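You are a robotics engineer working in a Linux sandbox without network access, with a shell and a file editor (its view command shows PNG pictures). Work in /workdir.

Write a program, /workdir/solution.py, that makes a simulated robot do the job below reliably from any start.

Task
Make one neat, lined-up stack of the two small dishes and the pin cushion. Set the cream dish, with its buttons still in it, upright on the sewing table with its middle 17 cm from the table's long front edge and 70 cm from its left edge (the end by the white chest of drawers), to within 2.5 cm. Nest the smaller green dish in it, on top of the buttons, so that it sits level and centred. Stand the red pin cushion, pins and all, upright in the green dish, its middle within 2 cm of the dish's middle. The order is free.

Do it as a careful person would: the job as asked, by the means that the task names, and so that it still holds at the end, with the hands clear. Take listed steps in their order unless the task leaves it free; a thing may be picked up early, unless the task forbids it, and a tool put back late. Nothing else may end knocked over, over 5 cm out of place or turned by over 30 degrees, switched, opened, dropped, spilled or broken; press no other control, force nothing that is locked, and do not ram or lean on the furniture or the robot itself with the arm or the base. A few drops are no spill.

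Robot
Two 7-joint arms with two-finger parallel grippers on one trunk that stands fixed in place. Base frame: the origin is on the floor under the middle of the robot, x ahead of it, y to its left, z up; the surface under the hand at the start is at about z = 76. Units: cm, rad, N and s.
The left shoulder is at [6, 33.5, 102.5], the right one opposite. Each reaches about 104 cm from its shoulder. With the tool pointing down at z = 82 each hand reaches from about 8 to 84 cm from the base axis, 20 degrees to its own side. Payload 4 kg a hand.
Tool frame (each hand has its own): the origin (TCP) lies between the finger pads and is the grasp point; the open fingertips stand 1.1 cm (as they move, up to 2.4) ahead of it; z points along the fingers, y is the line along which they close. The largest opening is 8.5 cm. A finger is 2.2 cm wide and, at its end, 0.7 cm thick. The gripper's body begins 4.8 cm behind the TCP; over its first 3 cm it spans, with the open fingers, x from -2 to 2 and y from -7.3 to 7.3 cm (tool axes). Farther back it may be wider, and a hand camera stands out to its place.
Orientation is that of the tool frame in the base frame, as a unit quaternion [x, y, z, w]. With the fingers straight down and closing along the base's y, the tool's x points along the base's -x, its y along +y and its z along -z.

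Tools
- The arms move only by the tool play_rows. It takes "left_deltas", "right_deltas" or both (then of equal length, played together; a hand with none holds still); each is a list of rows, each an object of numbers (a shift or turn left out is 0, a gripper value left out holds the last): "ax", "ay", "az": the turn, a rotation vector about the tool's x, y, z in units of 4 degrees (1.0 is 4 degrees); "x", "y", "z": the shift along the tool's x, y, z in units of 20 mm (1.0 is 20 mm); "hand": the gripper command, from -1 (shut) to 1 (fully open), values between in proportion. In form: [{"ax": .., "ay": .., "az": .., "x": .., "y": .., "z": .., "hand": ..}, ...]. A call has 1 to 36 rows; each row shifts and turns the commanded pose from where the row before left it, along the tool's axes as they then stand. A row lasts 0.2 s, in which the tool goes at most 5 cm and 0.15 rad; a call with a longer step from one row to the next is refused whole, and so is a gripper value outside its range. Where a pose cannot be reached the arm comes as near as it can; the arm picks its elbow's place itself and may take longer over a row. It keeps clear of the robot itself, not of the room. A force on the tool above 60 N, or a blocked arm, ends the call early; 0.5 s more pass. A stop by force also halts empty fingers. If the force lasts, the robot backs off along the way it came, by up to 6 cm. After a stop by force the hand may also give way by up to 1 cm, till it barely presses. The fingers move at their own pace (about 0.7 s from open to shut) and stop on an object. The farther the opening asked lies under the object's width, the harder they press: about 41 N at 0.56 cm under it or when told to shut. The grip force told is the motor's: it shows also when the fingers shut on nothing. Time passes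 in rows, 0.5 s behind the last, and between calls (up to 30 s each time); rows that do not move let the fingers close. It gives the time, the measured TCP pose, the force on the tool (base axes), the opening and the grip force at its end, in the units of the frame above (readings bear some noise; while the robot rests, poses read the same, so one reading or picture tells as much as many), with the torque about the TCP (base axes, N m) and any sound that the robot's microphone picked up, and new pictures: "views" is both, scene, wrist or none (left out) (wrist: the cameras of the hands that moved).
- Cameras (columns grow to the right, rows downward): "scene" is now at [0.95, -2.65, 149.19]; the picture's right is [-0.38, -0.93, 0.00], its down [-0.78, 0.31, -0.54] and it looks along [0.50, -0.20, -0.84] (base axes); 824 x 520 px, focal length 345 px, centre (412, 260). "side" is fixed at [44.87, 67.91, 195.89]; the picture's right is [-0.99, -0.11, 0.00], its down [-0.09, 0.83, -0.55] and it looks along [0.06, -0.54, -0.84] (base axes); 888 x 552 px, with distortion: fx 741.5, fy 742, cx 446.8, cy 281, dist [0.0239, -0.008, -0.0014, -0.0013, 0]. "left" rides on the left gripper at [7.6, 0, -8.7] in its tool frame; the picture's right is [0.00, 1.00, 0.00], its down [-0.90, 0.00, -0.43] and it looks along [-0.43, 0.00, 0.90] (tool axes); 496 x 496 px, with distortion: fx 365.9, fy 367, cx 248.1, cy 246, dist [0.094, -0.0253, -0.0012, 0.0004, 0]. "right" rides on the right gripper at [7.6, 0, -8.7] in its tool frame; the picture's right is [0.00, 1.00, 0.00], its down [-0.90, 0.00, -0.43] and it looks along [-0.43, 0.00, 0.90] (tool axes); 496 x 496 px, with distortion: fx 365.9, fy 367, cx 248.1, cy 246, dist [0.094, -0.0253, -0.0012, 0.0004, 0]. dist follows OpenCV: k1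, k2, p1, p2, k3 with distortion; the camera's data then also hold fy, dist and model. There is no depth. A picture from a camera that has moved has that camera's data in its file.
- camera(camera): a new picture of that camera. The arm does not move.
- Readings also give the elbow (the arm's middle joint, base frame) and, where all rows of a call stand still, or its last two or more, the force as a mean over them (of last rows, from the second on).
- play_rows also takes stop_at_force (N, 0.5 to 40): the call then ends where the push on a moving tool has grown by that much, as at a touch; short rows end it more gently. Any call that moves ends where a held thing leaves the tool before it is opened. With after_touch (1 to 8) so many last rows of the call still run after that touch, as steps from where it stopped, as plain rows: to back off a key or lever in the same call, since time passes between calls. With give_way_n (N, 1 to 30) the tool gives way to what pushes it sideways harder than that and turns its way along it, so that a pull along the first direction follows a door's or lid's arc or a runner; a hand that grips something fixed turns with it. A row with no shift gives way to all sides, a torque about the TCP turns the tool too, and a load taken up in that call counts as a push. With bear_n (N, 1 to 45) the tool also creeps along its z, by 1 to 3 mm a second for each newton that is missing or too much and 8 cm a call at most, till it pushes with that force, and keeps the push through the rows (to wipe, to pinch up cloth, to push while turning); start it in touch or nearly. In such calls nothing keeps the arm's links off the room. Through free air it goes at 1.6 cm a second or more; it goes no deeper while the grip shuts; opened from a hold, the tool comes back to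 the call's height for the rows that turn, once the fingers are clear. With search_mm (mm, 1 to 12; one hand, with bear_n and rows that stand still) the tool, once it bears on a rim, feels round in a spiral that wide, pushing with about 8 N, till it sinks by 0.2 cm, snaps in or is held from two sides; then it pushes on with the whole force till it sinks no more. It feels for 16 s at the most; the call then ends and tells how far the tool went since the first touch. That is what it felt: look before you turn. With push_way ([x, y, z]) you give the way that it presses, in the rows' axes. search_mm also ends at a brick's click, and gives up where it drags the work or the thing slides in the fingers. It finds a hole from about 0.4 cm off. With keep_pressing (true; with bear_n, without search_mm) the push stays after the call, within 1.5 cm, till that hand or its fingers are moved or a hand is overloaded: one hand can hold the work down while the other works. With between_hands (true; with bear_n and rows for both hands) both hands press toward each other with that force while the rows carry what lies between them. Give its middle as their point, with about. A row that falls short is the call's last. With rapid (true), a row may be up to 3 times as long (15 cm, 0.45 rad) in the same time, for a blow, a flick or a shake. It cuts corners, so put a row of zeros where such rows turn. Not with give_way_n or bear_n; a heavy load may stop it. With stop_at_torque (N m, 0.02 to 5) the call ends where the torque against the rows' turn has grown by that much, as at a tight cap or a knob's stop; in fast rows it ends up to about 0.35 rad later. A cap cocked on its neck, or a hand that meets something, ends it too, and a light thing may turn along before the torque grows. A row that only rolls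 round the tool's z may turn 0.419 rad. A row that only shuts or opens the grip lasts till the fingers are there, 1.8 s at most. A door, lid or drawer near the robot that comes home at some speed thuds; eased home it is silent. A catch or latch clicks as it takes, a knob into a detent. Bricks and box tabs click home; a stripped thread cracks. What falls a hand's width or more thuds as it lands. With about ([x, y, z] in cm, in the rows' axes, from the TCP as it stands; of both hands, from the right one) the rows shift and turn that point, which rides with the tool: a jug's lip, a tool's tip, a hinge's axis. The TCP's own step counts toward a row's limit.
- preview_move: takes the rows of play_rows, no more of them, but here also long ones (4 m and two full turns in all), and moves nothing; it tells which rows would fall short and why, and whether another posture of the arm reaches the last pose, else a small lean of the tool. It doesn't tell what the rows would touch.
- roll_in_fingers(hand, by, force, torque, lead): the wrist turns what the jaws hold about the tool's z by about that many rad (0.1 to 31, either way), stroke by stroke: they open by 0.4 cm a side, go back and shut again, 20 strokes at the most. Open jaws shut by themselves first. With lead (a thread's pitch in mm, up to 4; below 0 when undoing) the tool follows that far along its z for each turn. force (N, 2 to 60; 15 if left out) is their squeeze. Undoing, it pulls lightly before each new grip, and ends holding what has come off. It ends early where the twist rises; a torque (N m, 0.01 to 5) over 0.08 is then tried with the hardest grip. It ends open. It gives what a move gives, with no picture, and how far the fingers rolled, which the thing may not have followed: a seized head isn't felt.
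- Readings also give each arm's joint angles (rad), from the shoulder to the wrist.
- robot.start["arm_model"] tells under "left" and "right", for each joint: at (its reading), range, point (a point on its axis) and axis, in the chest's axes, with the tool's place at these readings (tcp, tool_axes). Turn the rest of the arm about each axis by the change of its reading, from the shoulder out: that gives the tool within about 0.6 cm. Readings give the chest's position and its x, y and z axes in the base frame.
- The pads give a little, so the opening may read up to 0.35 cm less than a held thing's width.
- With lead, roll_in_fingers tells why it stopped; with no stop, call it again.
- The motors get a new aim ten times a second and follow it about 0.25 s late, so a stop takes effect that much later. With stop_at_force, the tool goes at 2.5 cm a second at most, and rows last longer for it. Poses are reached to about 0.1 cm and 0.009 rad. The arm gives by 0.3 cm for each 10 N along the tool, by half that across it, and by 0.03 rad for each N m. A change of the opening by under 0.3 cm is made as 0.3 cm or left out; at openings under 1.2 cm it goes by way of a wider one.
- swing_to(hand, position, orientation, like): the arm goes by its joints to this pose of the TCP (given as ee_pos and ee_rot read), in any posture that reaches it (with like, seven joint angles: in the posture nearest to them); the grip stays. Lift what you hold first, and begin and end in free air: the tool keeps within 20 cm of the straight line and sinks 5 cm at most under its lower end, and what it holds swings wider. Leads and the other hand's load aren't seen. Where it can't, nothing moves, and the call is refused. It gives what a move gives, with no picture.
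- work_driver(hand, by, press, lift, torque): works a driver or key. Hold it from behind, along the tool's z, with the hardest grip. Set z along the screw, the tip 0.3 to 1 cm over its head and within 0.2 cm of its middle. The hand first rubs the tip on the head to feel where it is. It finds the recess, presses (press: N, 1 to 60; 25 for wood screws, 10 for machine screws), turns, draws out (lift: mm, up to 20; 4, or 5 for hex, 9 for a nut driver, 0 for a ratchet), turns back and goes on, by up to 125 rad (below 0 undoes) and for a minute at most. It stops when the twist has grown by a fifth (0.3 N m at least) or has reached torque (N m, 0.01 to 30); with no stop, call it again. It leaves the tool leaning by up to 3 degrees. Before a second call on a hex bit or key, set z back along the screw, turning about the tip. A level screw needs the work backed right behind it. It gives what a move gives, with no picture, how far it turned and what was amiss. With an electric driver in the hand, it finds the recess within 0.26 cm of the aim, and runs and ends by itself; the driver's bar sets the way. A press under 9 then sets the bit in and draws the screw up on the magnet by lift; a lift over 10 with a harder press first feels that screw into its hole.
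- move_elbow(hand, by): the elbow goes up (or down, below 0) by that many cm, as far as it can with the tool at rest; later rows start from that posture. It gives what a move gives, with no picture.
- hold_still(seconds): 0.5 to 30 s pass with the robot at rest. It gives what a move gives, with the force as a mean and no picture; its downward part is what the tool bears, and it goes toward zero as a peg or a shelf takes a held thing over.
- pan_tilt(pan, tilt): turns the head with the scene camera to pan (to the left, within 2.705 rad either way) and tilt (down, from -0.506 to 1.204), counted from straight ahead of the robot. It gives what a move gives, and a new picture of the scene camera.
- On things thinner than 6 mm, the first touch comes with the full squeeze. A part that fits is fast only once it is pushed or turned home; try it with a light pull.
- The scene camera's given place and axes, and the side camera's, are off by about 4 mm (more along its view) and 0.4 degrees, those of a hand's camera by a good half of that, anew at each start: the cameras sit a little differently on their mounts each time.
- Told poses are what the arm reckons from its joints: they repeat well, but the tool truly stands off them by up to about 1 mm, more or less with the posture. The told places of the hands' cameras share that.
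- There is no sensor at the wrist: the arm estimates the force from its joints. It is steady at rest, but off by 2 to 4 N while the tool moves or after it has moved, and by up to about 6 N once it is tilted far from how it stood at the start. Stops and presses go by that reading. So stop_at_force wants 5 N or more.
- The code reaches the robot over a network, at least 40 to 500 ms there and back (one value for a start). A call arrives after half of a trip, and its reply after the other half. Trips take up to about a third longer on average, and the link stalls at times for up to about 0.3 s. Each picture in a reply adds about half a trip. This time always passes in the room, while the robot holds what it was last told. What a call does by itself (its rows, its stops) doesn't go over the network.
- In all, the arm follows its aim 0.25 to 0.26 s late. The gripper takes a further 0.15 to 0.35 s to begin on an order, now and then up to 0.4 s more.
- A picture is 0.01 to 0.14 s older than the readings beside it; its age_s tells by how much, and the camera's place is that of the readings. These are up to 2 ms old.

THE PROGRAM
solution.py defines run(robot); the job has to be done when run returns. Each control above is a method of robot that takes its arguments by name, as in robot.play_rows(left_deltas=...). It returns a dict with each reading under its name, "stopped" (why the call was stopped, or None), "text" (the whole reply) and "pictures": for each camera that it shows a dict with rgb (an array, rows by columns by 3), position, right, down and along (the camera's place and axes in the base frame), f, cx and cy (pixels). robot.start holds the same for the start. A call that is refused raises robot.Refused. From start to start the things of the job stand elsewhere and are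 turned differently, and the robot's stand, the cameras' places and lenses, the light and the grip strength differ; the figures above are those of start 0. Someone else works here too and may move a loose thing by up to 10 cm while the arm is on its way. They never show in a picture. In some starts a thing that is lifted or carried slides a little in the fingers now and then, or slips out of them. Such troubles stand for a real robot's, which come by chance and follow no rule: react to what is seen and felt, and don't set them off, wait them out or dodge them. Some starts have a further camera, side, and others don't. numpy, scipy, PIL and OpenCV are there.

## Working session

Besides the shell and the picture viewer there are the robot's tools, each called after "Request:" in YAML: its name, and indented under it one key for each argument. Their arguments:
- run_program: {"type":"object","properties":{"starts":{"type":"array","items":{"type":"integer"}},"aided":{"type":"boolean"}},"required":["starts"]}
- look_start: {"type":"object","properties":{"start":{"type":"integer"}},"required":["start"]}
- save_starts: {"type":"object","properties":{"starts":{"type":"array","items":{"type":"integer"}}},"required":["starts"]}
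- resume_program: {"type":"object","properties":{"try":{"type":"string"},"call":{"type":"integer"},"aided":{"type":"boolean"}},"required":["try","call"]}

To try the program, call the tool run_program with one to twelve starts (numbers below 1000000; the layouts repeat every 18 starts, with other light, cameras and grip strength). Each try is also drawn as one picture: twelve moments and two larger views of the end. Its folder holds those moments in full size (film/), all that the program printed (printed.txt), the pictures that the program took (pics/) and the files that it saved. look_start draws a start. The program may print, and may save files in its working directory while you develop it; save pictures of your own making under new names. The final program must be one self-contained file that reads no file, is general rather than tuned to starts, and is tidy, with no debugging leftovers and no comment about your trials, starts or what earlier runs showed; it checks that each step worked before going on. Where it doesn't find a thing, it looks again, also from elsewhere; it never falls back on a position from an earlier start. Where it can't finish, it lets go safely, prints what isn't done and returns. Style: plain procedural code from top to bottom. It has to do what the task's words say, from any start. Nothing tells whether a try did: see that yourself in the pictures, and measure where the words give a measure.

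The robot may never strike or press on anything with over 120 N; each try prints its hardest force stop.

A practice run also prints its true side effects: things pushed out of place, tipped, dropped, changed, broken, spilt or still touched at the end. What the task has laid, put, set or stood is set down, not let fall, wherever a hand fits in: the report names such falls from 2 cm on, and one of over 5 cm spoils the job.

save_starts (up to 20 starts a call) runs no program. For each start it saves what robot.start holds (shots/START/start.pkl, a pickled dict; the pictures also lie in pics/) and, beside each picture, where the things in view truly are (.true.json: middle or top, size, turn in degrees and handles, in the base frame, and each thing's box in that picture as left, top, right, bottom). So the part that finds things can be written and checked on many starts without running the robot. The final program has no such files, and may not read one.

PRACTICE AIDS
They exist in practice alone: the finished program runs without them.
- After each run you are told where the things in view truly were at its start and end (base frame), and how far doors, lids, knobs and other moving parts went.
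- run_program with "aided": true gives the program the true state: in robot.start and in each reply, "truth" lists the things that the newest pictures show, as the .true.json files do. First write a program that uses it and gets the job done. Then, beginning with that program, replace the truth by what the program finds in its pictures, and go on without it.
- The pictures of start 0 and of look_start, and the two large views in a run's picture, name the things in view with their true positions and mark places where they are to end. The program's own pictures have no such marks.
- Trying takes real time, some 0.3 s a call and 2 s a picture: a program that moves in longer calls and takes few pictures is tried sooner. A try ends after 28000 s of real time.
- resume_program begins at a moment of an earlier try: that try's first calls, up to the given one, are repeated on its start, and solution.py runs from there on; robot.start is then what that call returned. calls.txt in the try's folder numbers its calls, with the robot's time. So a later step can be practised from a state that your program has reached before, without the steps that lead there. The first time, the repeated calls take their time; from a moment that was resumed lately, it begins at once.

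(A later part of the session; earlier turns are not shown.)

```bash
cd /workdir; wc -l src/*; cat src/a_head.py src/b_see.py
```

```text
  100 src/a_head.py
  236 src/b_see.py
   66 src/b_track.py
   89 src/c_move.py
   84 src/d_find.py
  207 src/e_take.py
  146 src/f_job.py
  928 total
"""Stack the cream dish, the green dish and the pin cushion on the sewing table.

Lengths are in cm and angles in degrees, in the robot's base frame, unless noted.
A thing's pose is a dict with its centre (for a dish, that of the rim) and its normal.
"""
import cv2
import numpy as np
from scipy.optimize import least_squares
from scipy.spatial.transform import Rotation

UP = np.array([0.0, 0.0, 1.0])
LEVEL = np.eye(3)[:2]
TABLE_Z = 76.0
FROM_FRONT, FROM_LEFT = 17.0, 70.0

# radius, height: of a dish's rim, or the cushion's radius and the height of its middle.
# floor: the height of what the next thing stands on, which in the cream dish is the buttons.
# lean, roll: of the tool that takes it. A dish is pinched by its wall, depth below the rim.
# gap, loose: the openings for the approach and for letting go.
# headings: of the tool, best first, to take it.
# contrast: the mix of brightness, redness and yellowness that sets a dish off.
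CREAM = dict(name='cream dish', hand='left', radius=5.95, height=3.6, floor=1.1, lean=23.0, roll=-90.0, depth=2.2,
             gap=2.2, loose=1.8, headings=(-10.0, -40.0, 15.0), contrast=(0.6, -3.0, -0.3), redness=(-0.08, 0.25))
GREEN = dict(name='green dish', hand='right', radius=4.95, height=2.1, floor=0.5, lean=33.0, roll=90.0, depth=1.3,
             gap=1.7, loose=1.0, headings=(-10.0, 15.0, -35.0), contrast=(0.25, -3.5, 0.0), redness=(-0.45, 0.05))
CUSHION = dict(name='pin cushion', hand='right', radius=3.4, height=2.25, lean=62.0, roll=180.0,
               loose=7.6, headings=(-40.0, -20.0, 0.0))
CUSHION_AXES = np.array([CUSHION['radius'], CUSHION['radius'], CUSHION['height']])
STACK_FLOOR = CREAM['floor'] + GREEN['floor']
CLEARANCE = 2.6       # of a carried thing over the table and the small tools on it
ATTEMPTS = 8          # at each step
SPOKES = 72           # points at which a rim is measured

OPEN = 8.5
TIP = 2.4             # how far the nearly shut fingertips stand ahead of the TCP
WRIST = 31.0          # how far the wrist's centre lies behind it
WRIST_RANGE = (30.5, 71.0)
CAMERA_AT, CAMERA_LOOKS = np.array([7.6, 0.0, -8.7]), np.array([-0.43, 0.0, 0.903])
SIDE = dict(left=1.0, right=-1.0)
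HEAD_AHEAD = (0.0, 0.85)  # pan and tilt, rad
WORK_HEADING = 85.0   # of the right hand at the stack; the left hand mirrors it
PARK_JOINTS = [-0.6, 0.0, 0.0, 1.8, 0.0, 1.3, 2.1]
LOW_GRIP_JOINTS = [1.0, 0.6, 0.0, 1.8, -1.8, -1.1, 0.9]

readings = {}         # the robot's latest
table = {}            # its front left corner and the heading square to its front edge


# ---------------------------------------------------------------- geometry

def unit(vector):
    vector = np.asarray(vector, float)
    return vector / np.linalg.norm(vector, axis=-1, keepdims=True)


def way(heading):
    """The level unit vector with this heading."""
    return np.array([np.cos(np.radians(heading)), np.sin(np.radians(heading)), 0.0])


def bearing(vector):
    return float(np.degrees(np.arctan2(vector[1], vector[0])))


def at_height(point, z):
    return np.array([point[0], point[1], z])


def apart(a, b):
    """The level distance between two points."""
    return float(np.hypot(a[0] - b[0], a[1] - b[1]))


def angle_between(a, b):
    return float(np.degrees(np.arccos(np.clip(unit(a) @ unit(b), -1.0, 1.0))))


def turn_onto(a, b):
    """The shortest rotation that takes the unit vector a to b."""
    return Rotation.from_quat(np.r_[np.cross(a, b), 1.0 + a @ b]).as_matrix()


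def aim(lean, heading, roll):
    """The tool pointing down, leant toward a heading and rolled about its fingers."""
    return Rotation.from_euler('ZYZ', [heading, 180.0 - lean, roll], degrees=True).as_matrix()


def on_table(back, from_left, z=TABLE_Z):
    """A point given by its distances from the table's front and left edges."""
    return at_height(table['corner'] + back * way(table['heading']) + from_left * way(table['heading'] - 90), z)


def tilt(pose):
    return angle_between(pose['normal'], UP)


def base_height(thing, pose):
    """The height of a thing's lowest point over the table."""
    foot = 0.7 * thing['radius'] * np.sin(np.radians(tilt(pose)))
    return pose['centre'][2] - thing['height'] - foot - TABLE_Z


# ---------------------------------------------------------------- pictures

def prepare(picture):
    """Add log-colour layers to a picture: brightness, redness and yellowness."""
    logs = np.log(cv2.GaussianBlur(picture['rgb'].astype(np.float32), (0, 0), 0.8) + 4.0)
    layers = np.dstack([logs.mean(axis=2), logs[..., 0] - logs[..., 1], logs[..., 1] - logs[..., 2]])
    return dict(picture, layers=layers, position=np.array(picture['position'], float))


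def project(picture, points):
    """Pixels of base-frame points; points far out of view land outside the picture."""
    offset = points - picture['position']
    depth = np.maximum(offset @ picture['along'], 1e-3)
    x, y = offset @ picture['right'] / depth, offset @ picture['down'] / depth
    k1, k2, p1, p2, k3 = picture.get('dist', (0.0,) * 5)
    r2 = np.minimum(x * x + y * y, 2.0)
    gain = 1 + r2 * (k1 + r2 * (k2 + r2 * k3))
    u = x * gain + 2 * p1 * x * y + p2 * (r2 + 2 * x * x)
    v = y * gain + 2 * p2 * x * y + p1 * (r2 + 2 * y * y)
    pixels = np.stack([picture['cx'] + picture['f'] * u, picture['cy'] + picture.get('fy', picture['f']) * v], -1)
    return np.clip(pixels, -1e4, 1e4)


def sample(picture, points):
    """The layers at a two-dimensional array of base-frame points; NaN out of view."""
    pixels = project(picture, points).astype(np.float32)
    return cv2.remap(picture['layers'], pixels, None, cv2.INTER_LINEAR,
                     borderMode=cv2.BORDER_CONSTANT, borderValue=(np.nan,) * 3)


def level_grid(middle, reach, step, z):
    """Points of a level rectangle; rows run along x, columns along y."""
    reach = np.broadcast_to(reach, 2)
    xs = middle[0] + np.arange(-reach[0], reach[0] + step / 2, step)
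    ys = middle[1] + np.arange(-reach[1], reach[1] + step / 2, step)
    x, y = np.meshgrid(xs, ys, indexing='ij')
    return np.dstack([x, y, np.full_like(x, z)])


def ramp(value, low, high):
    """0 at low, 1 at high, level beyond both."""
    return np.nan_to_num(np.clip((value - low) / (high - low), 0.0, 1.0))


# ---------------------------------------------------------------- the table

def edge_evidence(picture, origin, inward, lengths, offsets, width, full=0.25):
    """How well a wooden top ends at each offset (columns) along a line (rows), 0 to 1."""
    along = np.cross(UP, inward)
    points = origin + lengths[:, None, None] * along + offsets[None, :, None] * inward
    inner, outer = sample(picture, points + width * inward), sample(picture, points - width * inward)
    step = inner - outer
    change = np.maximum(step[..., 0], step[..., 1] + step[..., 2])
    return ramp(change, 0.02, full) * ramp(inner[..., 1] + inner[..., 2], 0.1, 0.3)


def best_offset(evidence, offsets):
    """The middle of the strongest ridge of evidence, and its strength."""
    strength = evidence.mean(axis=0)
    peak = int(np.argmax(strength))
    near = np.abs(offsets - offsets[peak]) < 1.0
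    weights = np.maximum(strength - 0.7 * strength[peak], 0.0) * near + 1e-9 * near
    return float(offsets @ weights / weights.sum()), float(strength[peak])


def find_corner(picture):
    """From afar: the table's front left corner and the heading square to its front edge."""
    origin, offsets = UP * TABLE_Z, np.arange(10.0, 50.0, 0.2)
    lengths = np.arange(-20.0, 50.0, 1.0)
    fits = [best_offset(edge_evidence(picture, origin, way(heading), lengths, offsets, 0.2, 0.8), offsets) + (heading,)
            for heading in np.arange(-15.0, 15.1, 0.5)]
    distance, strength, heading = max(fits, key=lambda fit: fit[1])
    if strength < 0.3:
        return None
    origin = origin + distance * way(heading)
    offsets = np.arange(-100.0, -40.0, 0.2)
    evidence = edge_evidence(picture, origin, way(heading - 90), np.arange(2.0, 40.0, 0.5), offsets, 0.5)
    distance, strength = best_offset(evidence, offsets)
    return (origin + distance * way(heading - 90), heading) if strength > 0.55 else None


def find_edge(pictures, near, inward):
    """From close by: the point of a table edge that lies abreast of near.

    Only edges at the table's height agree between the pictures; those on the floor shift.
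    """
    offsets, lengths = np.arange(-4.0, 4.0, 0.05), np.arange(-10.0, 10.0, 0.2)
    evidence = np.min([edge_evidence(picture, near, inward, lengths, offsets, 0.3) for picture in pictures], axis=0)
    offset, strength = best_offset(evidence, offsets)
    return near + offset * inward if strength > 0.35 else None


# ---------------------------------------------------------------- the dishes

def rim_spokes(normal):
    first = unit(np.cross([0.0, 1.0, 0.0], normal))
    angles = np.linspace(0, 2 * np.pi, SPOKES, endpoint=False)[:, None]
    return np.cos(angles) * first + np.sin(angles) * np.cross(normal, first)


def search_rim(picture, dish, middle, reach, z):
    """The best level ring of the dish's size and colour at height z: its centre and score."""
    step, radius = 0.25, dish['radius']
    grid = level_grid(middle, np.add(reach, radius), step, z)
    layers = sample(picture, grid)
    shade = cv2.GaussianBlur(layers @ np.float32(dish['contrast']), (0, 0), 0.8)
    slopes = np.nan_to_num(np.gradient(shade, step))
    slopes /= np.hypot(*slopes) + 0.15

    spots = level_grid((0.0, 0.0), radius + 1.0, step, 0.0)
    distance = np.maximum(np.linalg.norm(spots, axis=2), 1e-6)
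    ring = np.exp(-0.5 * ((distance - radius) / 0.2) ** 2)
    score = sum(cv2.filter2D(slopes[i], -1, -spots[..., i] / distance * ring / ring.sum(),
                             borderType=cv2.BORDER_CONSTANT) for i in range(2))
    wall = (distance > radius - 1.2) & (distance < radius - 0.2)
    low, high = dish['redness']
    coloured = np.float32((layers[..., 1] > low) & (layers[..., 1] < high))
    score = score * cv2.filter2D(coloured, -1, wall / wall.sum(), borderType=cv2.BORDER_CONSTANT)
    best = np.unravel_index(np.argmax(score), score.shape)
    return grid[best], float(score[best])


def rim_edges(picture, dish, centre, normal, width):
    """On each spoke, the point within width of the rim where it turns darker or redder most sharply."""
    spokes = rim_spokes(normal)
    offsets = np.arange(-width - 0.12, width + 0.121, 0.03)
    points = centre + spokes[:, None] * (dish['radius'] + offsets)[None, :, None]
    layers = sample(picture, points)
    fall = np.maximum(np.nan_to_num((layers[:, :-8] - layers[:, 8:]) * dish['contrast']), 0.0).sum(axis=2)
    low, high = dish['redness']
    fall *= (layers[:, :-8, 1] > low) & (layers[:, :-8, 1] < high + 0.1)
    fall *= np.exp(-0.5 * (offsets[4:-4] / (1.2 * width)) ** 2)
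    index = np.argmax(fall, axis=1)
    return points[np.arange(SPOKES), index + 4][fall.max(axis=1) > 0.06]


def rim_misses(pose, rays, eye, radius):
    """How far outside the rim the rays meet its plane; pose is a centre and two slopes."""
    normal = np.array([pose[3], pose[4], 1.0])
    hits = eye + rays * ((pose[:3] - eye) @ normal / (rays @ normal))[:, None]
    return np.linalg.norm(hits - pose[:3], axis=1) - radius


def fit_rim(picture, dish, centre, normal, shifts=None, widths=(0.9, 0.6, 0.4, 0.25, 0.25)):
    """Fit the rim from a first guess. Give its pose and the share of it that was seen.

    With shifts, it keeps its slope and moves only along these directions.
    """
    freedom = np.diag([1.0, 1.0, 1.0, 0.15, 0.15]) if shifts is None else np.pad(shifts, ((0, 0), (0, 2)))
    guess, change, eye = np.r_[centre, normal[:2] / normal[2]], np.zeros(len(freedom)), picture['position']
    pixel = np.linalg.norm(centre - eye) / picture['f']
    radius = dish['radius'] + 0.6 * pixel  # a pale rim blurs outward
    for width in widths:
        rays = rim_edges(picture, dish, centre, normal, width + pixel) - eye
        if len(rays) < 12:
            return dict(centre=centre, normal=normal, share=0.0)
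        change = least_squares(lambda c: np.r_[rim_misses(guess + c @ freedom, rays, eye, radius), 0.02 * c],
                               change, loss='cauchy', f_scale=width / 4).x
        fitted = guess + change @ freedom
        centre, normal = fitted[:3], unit([fitted[3], fitted[4], 1.0])
    on_rim = np.abs(rim_misses(fitted, rays, eye, radius)) < 0.06 + 0.6 * pixel
    return dict(centre=centre, normal=normal, share=float(on_rim.sum() / SPOKES))


def fit_any_rim(picture, dish, guesses, enough):
    """Fit freely from one guess after another till enough of the rim is seen; give the best fit."""
    best = dict(share=0.0)
    for centre, normal in guesses:
        start = fit_rim(picture, dish, centre, normal, LEVEL, widths=(0.9, 0.5))
        for fit in (fit_rim(picture, dish, start['centre'], normal, widths=(0.5, 0.35, 0.25, 0.25)),
                    fit_rim(picture, dish, centre, normal)):
            if fit['share'] > best['share'] + 0.03 and tilt(fit) < 40.0:
                best = fit
        if best['share'] >= enough:
            break
    return best


def locate_dish(picture, dish, near, reach):
    """The pose of a dish that lies within reach of near, level or not, or None."""
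    centre, _ = search_rim(picture, dish, near, reach, near[2])
    guesses = [(centre, UP)] + [(centre + UP * lift, unit(UP + slope * way(heading)))
                                for slope, lift in ((0.2, 0.5), (0.45, 1.0)) for heading in range(0, 360, 60)]
    fit = fit_any_rim(picture, dish, guesses, 0.85)
    return fit if fit['share'] > 0.65 and -1.5 < base_height(dish, fit) < 5.0 else None


# ---------------------------------------------------------------- the pin cushion

def cushion_template(picture, middle, step):
    """Cap, belt and surround of an upright cushion, as they fall on the level of its middle."""
    rays = (level_grid(middle, 7.0, step, middle[2]) - picture['position']) / CUSHION_AXES
    eye = (picture['position'] - middle) / CUSHION_AXES
    rays = unit(rays)
    nearest = eye - rays * (rays @ eye)[..., None]
    miss = np.linalg.norm(nearest, axis=2)
    height = nearest[..., 2] - rays[..., 2] * np.sqrt(np.maximum(1 - miss ** 2, 0.0))
    body = ramp(miss, 1.08, 0.92)
    cap = ramp(height, 0.35, 0.7)
    parts = body * cap, body * (1 - cap), (1 - body) * (miss < 1.35)
    return [np.float32(part / part.sum()) for part in parts]


def search_cushion(picture, middle, reach, step):
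    """The best match for a teal cap over a red belt at the height of middle: its place and score."""
    grid = level_grid(middle, reach + 7.0, step, middle[2])
    layers = sample(picture, grid)
    red = np.float32(ramp(layers[..., 1], 0.3, 0.6) * ramp(layers[..., 1] - layers[..., 2], 0.1, 0.4))
    teal = np.float32(ramp(layers[..., 1], 0.1, -0.4))
    cap, belt, surround = cushion_template(picture, middle, step)
    in_cap = cv2.matchTemplate(teal - red, cap, cv2.TM_CCORR)
    in_belt = cv2.matchTemplate(red - teal, belt, cv2.TM_CCORR)
    outside = cv2.matchTemplate(red + teal, surround, cv2.TM_CCORR)
    score = np.sqrt(np.maximum(in_cap, 0.0) * np.maximum(in_belt, 0.0)) - 0.7 * outside
    best = np.unravel_index(np.argmax(score), score.shape)
    return grid[best[0] + len(cap) // 2, best[1] + len(cap) // 2], float(score[best])


def locate_cushion(picture, near, reach, least=0.25):
    """The pose of the cushion within reach of near, or None.

    The search goes tile by tile, as the view changes across the table.
    """
    tiles = level_grid(near, np.floor((np.asarray(reach) + 4.9) / 10.0) * 10.0, 10.0, near[2]).reshape(-1, 3)
    centre, score = max((search_cushion(picture, tile, 5.0, 0.25) for tile in tiles), key=lambda match: match[1])
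    for _ in range(2):
        centre, score = search_cushion(picture, centre, 1.5, 0.1)
    return dict(centre=centre, normal=UP, score=score) if score > least else None


def locate(picture, thing, near, reach):
    if thing is CUSHION:
        return locate_cushion(picture, near, reach)
    return locate_dish(picture, thing, near, reach)
```

```bash
cd /workdir; cat src/b_track.py src/c_move.py src/d_find.py
```

```text
# ---------------------------------------------------------------- a thing in the fingers

def outline_view(picture, position, rotation):
    """A hand's picture with its place in the tool's frame and the strength of its edges as the layer."""
    slopes = np.array(np.gradient(picture['layers'][..., :2] * np.float32([1.0, 2.0]), axis=(0, 1)))
    strength = np.sqrt((slopes ** 2).sum(axis=(0, 3)))
    axes = {name: rotation.T @ picture[name] for name in ('right', 'down', 'along')}
    return dict(picture, position=rotation.T @ (picture['position'] - position), **axes,
                layers=cv2.GaussianBlur(strength / (strength + 0.04), (0, 0), 1.5))


def surface_points(thing, pose):
    """Points about the rim of a dish or on the top of the cushion, ring by ring."""
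    if thing is CUSHION:
        radii = np.linspace(0.1, 0.97, 30) * thing['radius']
        heights = thing['height'] * np.sqrt(1.0 - (radii / thing['radius']) ** 2)
    else:
        radii = thing['radius'] + np.arange(-0.8, 0.35, 0.04)
        heights = np.zeros_like(radii)
    rings = radii[:, None, None] * rim_spokes(pose['normal']) + heights[:, None, None] * pose['normal']
    return pose['centre'] + rings


def behind_fingers(points, gap):
    """Which tool-frame points the fingers hide from the hand's camera."""
    share = np.minimum((CAMERA_AT[0] - 1.5) / np.maximum(CAMERA_AT[0] - points[..., 0], 1e-3), 1.0)
    y, z = share * np.abs(points[..., 1]), CAMERA_AT[2] + share * (points[..., 2] - CAMERA_AT[2])
    beside = (y > gap / 2 - 0.5) & (y < gap / 2 + 1.8 + 1.5 * np.maximum(-z, 0.0))
    return (points[..., 0] < 1.8) & (z < TIP + 0.5) & beside


def follow_slide(thing, first, view, down, gap):
    """How a held thing has slid and turned since its first view, by matching that view's edges.

    All is in the tool's frame. Give the thing's pose and how well it matches, up to 1.
    """
    points = surface_points(thing, first)
    pattern = sample(first['view'], points)
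    shown = np.isfinite(pattern) & ~behind_fingers(points, gap)
    points, pattern = points[shown][None], pattern[shown]
    pivot = first['centre'] if thing is CUSHION else np.array([0.0, 0.0, TIP - 0.5])

    def moved(change, spots):
        return pivot + change[:3] + (spots - pivot) @ Rotation.from_rotvec(change[3:] / 5.0).as_matrix().T

    def match(change):
        edges = sample(view, moved(change, points))[0]
        seen = np.isfinite(edges)
        likeness = np.corrcoef(pattern[seen], edges[seen])[0, 1] if seen.mean() > 0.6 else 0.0
        return likeness - 0.02 * np.linalg.norm(change)

    # Between the pads it can slide along the tool's x and z, turn about y and droop about x.
    slope = unit(down * [1.0, 0.0, 1.0])
    axis = 1 if thing is CUSHION else 0
    change = max((np.r_[slide * slope, turn * np.eye(3)[axis]] for slide in np.arange(-0.2, 2.5, 0.1)
                  for turn in np.arange(-1.5, 1.6, 0.25)), key=match)
    steps = np.vstack([np.zeros(6), np.eye(6)[[0, 2, 3, 4]], -np.eye(6)[[0, 2, 3, 4]]])
    for size in (0.2,) * 4 + (0.1,) * 4 + (0.05,) * 3:
        change = max(change + size * steps, key=match)
    centre = moved(change, first['centre'])
    normal = moved(change, first['centre'] + first['normal']) - centre
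    if thing is CUSHION or angle_between(normal, first['normal']) < 4.0:
        normal = first['normal']
    return dict(centre=centre, normal=normal, score=match(change), first=first)


# ---------------------------------------------------------------- the arms

def keep(reply):
    readings.update(reply)
    return reply


def tool_pose(hand):
    return np.array(readings[hand + '_ee_pos']), Rotation.from_quat(readings[hand + '_ee_rot']).as_matrix()


def gap_command(gap):
    return float(np.clip(2.0 * gap / OPEN - 1.0, -1.0, 1.0))


def move(robot, hand, position, rotation, step=4.0, gap=None, touch=None):
    """Go straight to a pose, step cm a row, and stop at a force of touch. Tell if it got there."""
    start, facing = tool_pose(hand)
    turn = Rotation.from_matrix(facing.T @ rotation).as_rotvec()
    count = max(1, int(np.ceil(max(np.linalg.norm(position - start) / step, np.linalg.norm(turn) / 0.1))))
    rows = []
    for index in range(count):
        axes = facing @ Rotation.from_rotvec(turn * index / count).as_matrix()
        values = np.r_[axes.T @ (position - start) / 2.0, np.degrees(turn) / 4.0] / count
        rows.append(dict(zip(('x', 'y', 'z', 'ax', 'ay', 'az'), values.tolist())))
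    if gap is not None:
        rows[0]['hand'] = gap_command(gap)
    options = {} if touch is None else dict(stop_at_force=touch)
    for first in range(0, count, 36):
        if keep(robot.play_rows(**{hand + '_deltas': rows[first:first + 36]}, **options))['stopped']:
            break
    reached, facing = tool_pose(hand)
    return np.linalg.norm(reached - position) < 0.5 and Rotation.from_matrix(facing.T @ rotation).magnitude() < 0.06


def shift(robot, hand, by, **options):
    position, rotation = tool_pose(hand)
    return move(robot, hand, position + by, rotation, **options)


def withdraw(robot, hand, distance, **options):
    """Back away along the fingers."""
    return shift(robot, hand, -distance * tool_pose(hand)[1][:, 2], **options)


def swing(robot, hand, position, rotation, like):
    keep(robot.swing_to(hand=hand, position=position.tolist(),
                        orientation=Rotation.from_matrix(rotation).as_quat().tolist(), like=like))


def grip(robot, hand, gap):
    keep(robot.play_rows(**{hand + '_deltas': [dict(hand=gap_command(gap))]}))


def park(robot, hand):
    """Raise the hand well over everything and put it aside, out of the head's view."""
    position, rotation = tool_pose(hand)
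    if position[2] < TABLE_Z + 22.0:
        move(robot, hand, at_height(position, TABLE_Z + 24.0), rotation, gap=OPEN)
    place = np.array([28.0, 50.0 * SIDE[hand], TABLE_Z + 32.0])
    if np.linalg.norm(position - place) > 1.0:
        swing(robot, hand, place, aim(0.0, 0.0, -90.0 * SIDE[hand]), PARK_JOINTS)


def look(robot, camera):
    return prepare(robot.camera(camera=camera)['pictures'][camera])


def look_around(robot, pan, down):
    """Turn the head (rad) and take a picture once it stands."""
    if np.abs(np.subtract(readings['head pan, tilt'], (pan, down))).max() > 0.02:
        keep(robot.pan_tilt(pan=pan, tilt=down))
    return look(robot, 'scene')


def look_down_at(robot, hand, point, distance, heading=0.0):
    """Bring the hand's camera to a distance from a point, with the fingers straight down."""
    rotation = aim(0.0, heading, -90.0 * SIDE[hand])
    move(robot, hand, point - rotation @ (CAMERA_AT + distance * CAMERA_LOOKS), rotation)
    return look(robot, hand)


def within_reach(hand, position, rotation):
    """Is the wrist neither too near the shoulder nor too far, and clear of the trunk?"""
    wrist = position - WRIST * rotation[:, 2]
    distance = np.linalg.norm(wrist - [6.0, 33.5 * SIDE[hand], 102.5])
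    return WRIST_RANGE[0] < distance < WRIST_RANGE[1] and (wrist[0] > 28.0 or wrist[1] * SIDE[hand] > 20.0)


# ---------------------------------------------------------------- finding things

def find_goal(robot):
    """Measure the table's edges: roughly with the head's camera, then closely with a hand's."""
    for index, (pan, down) in enumerate(((0.45, 0.95), (0.25, 1.05), (0.7, 0.85), (0.0, 0.9))):
        found = find_corner(look_around(robot, pan, down))
        if found is None:
            continue
        table['corner'], table['heading'] = found
        inward, rightward = way(table['heading']), way(table['heading'] - 90.0)
        distance = 36.0 + 3.0 * index
        pictures = [look_down_at(robot, 'left', on_table(14.0, along), distance) for along in (4.0, 12.0)]
        left = find_edge(pictures, on_table(14.0, 0.0), rightward)
        pictures = [look_down_at(robot, 'left', on_table(back, 48.0), distance) for back in (14.0, 6.0)]
        front = find_edge(pictures, on_table(0.0, 53.0), inward)
        park(robot, 'left')
        if left is not None and front is not None:
            table['corner'] = left + ((front - left) @ inward) * inward
            return on_table(FROM_FRONT, FROM_LEFT)
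    raise RuntimeError("the table's edges were not found")


def glance(picture, thing, near, reach):
    """Where a thing stands on the table in a picture from afar, or None."""
    near = at_height(near, TABLE_Z + thing['height'])
    if thing is CUSHION:
        return locate_cushion(picture, near, reach)
    pose = fit_rim(picture, thing, search_rim(picture, thing, near, reach, near[2])[0], UP, LEVEL)
    return pose if pose['share'] > 0.7 else None


def seek(robot, thing):
    """Find a thing anywhere on the table: with the head's camera, else with the hand's."""
    for pan, down in (HEAD_AHEAD, (0.35, 0.75), (-0.35, 0.95)):
        pose = glance(look_around(robot, pan, down), thing, on_table(38.0, 70.0), (34.0, 50.0))
        if pose is not None:
            return pose
    for back, along in ((20.0, 70.0), (40.0, 55.0), (40.0, 78.0)):
        spot = on_table(back, along, TABLE_Z + thing['height'])
        pose = locate(look_down_at(robot, thing['hand'], spot, 42.0), thing, spot, 25.0)
        if pose is not None:
            break
    park(robot, thing['hand'])
    if pose is None:
        raise RuntimeError('the %s was not found' % thing['name'])
    return pose


def settled(thing, pose):
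    """A pose that is all but flat on the table, made exactly so."""
    if tilt(pose) < 3.0 and abs(base_height(thing, pose)) < 0.7:
        return dict(pose, centre=at_height(pose['centre'], TABLE_Z + thing['height']), normal=UP)
    return pose


def see_stack(picture, near):
    """The poses of the cream dish and of what lies in or on it; None for what is not seen there."""
    cream = locate_dish(picture, CREAM, near, 12.0)
    if cream is None:
        return None, None, None
    seat = cream['centre'] + (CREAM['floor'] + GREEN['height'] - CREAM['height']) * cream['normal']
    green = fit_rim(picture, GREEN, seat, cream['normal'], LEVEL, widths=(0.6, 0.35, 0.25))
    cushion = locate_cushion(picture, at_height(seat, TABLE_Z + STACK_FLOOR + CUSHION['height']), 0.0, least=0.12)
    if green['share'] < (0.8 if cushion is None else 0.55):
        green = locate_dish(picture, GREEN, seat + UP, 6.0)
    near_cream = [pose if pose is not None and apart(pose['centre'], seat) < 5.0 else None for pose in (green, cushion)]
    return (settled(CREAM, cream), *near_cream)


def survey(robot, goal):
    """Find the cream dish and, once it is near its place, look into it from above."""
    rough = seek(robot, CREAM)
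    if apart(rough['centre'], goal) > 14.0:
        return rough, None, None
    for distance, heading in ((30.0, WORK_HEADING), (34.0, WORK_HEADING - 45.0), (34.0, WORK_HEADING - 90.0)):
        stack = see_stack(look_down_at(robot, 'right', rough['centre'], distance, heading), rough['centre'])
        if stack[0] is not None:
            break
    park(robot, 'right')
    if stack[0] is None:
        raise RuntimeError('the cream dish cannot be made out')
    return stack
```

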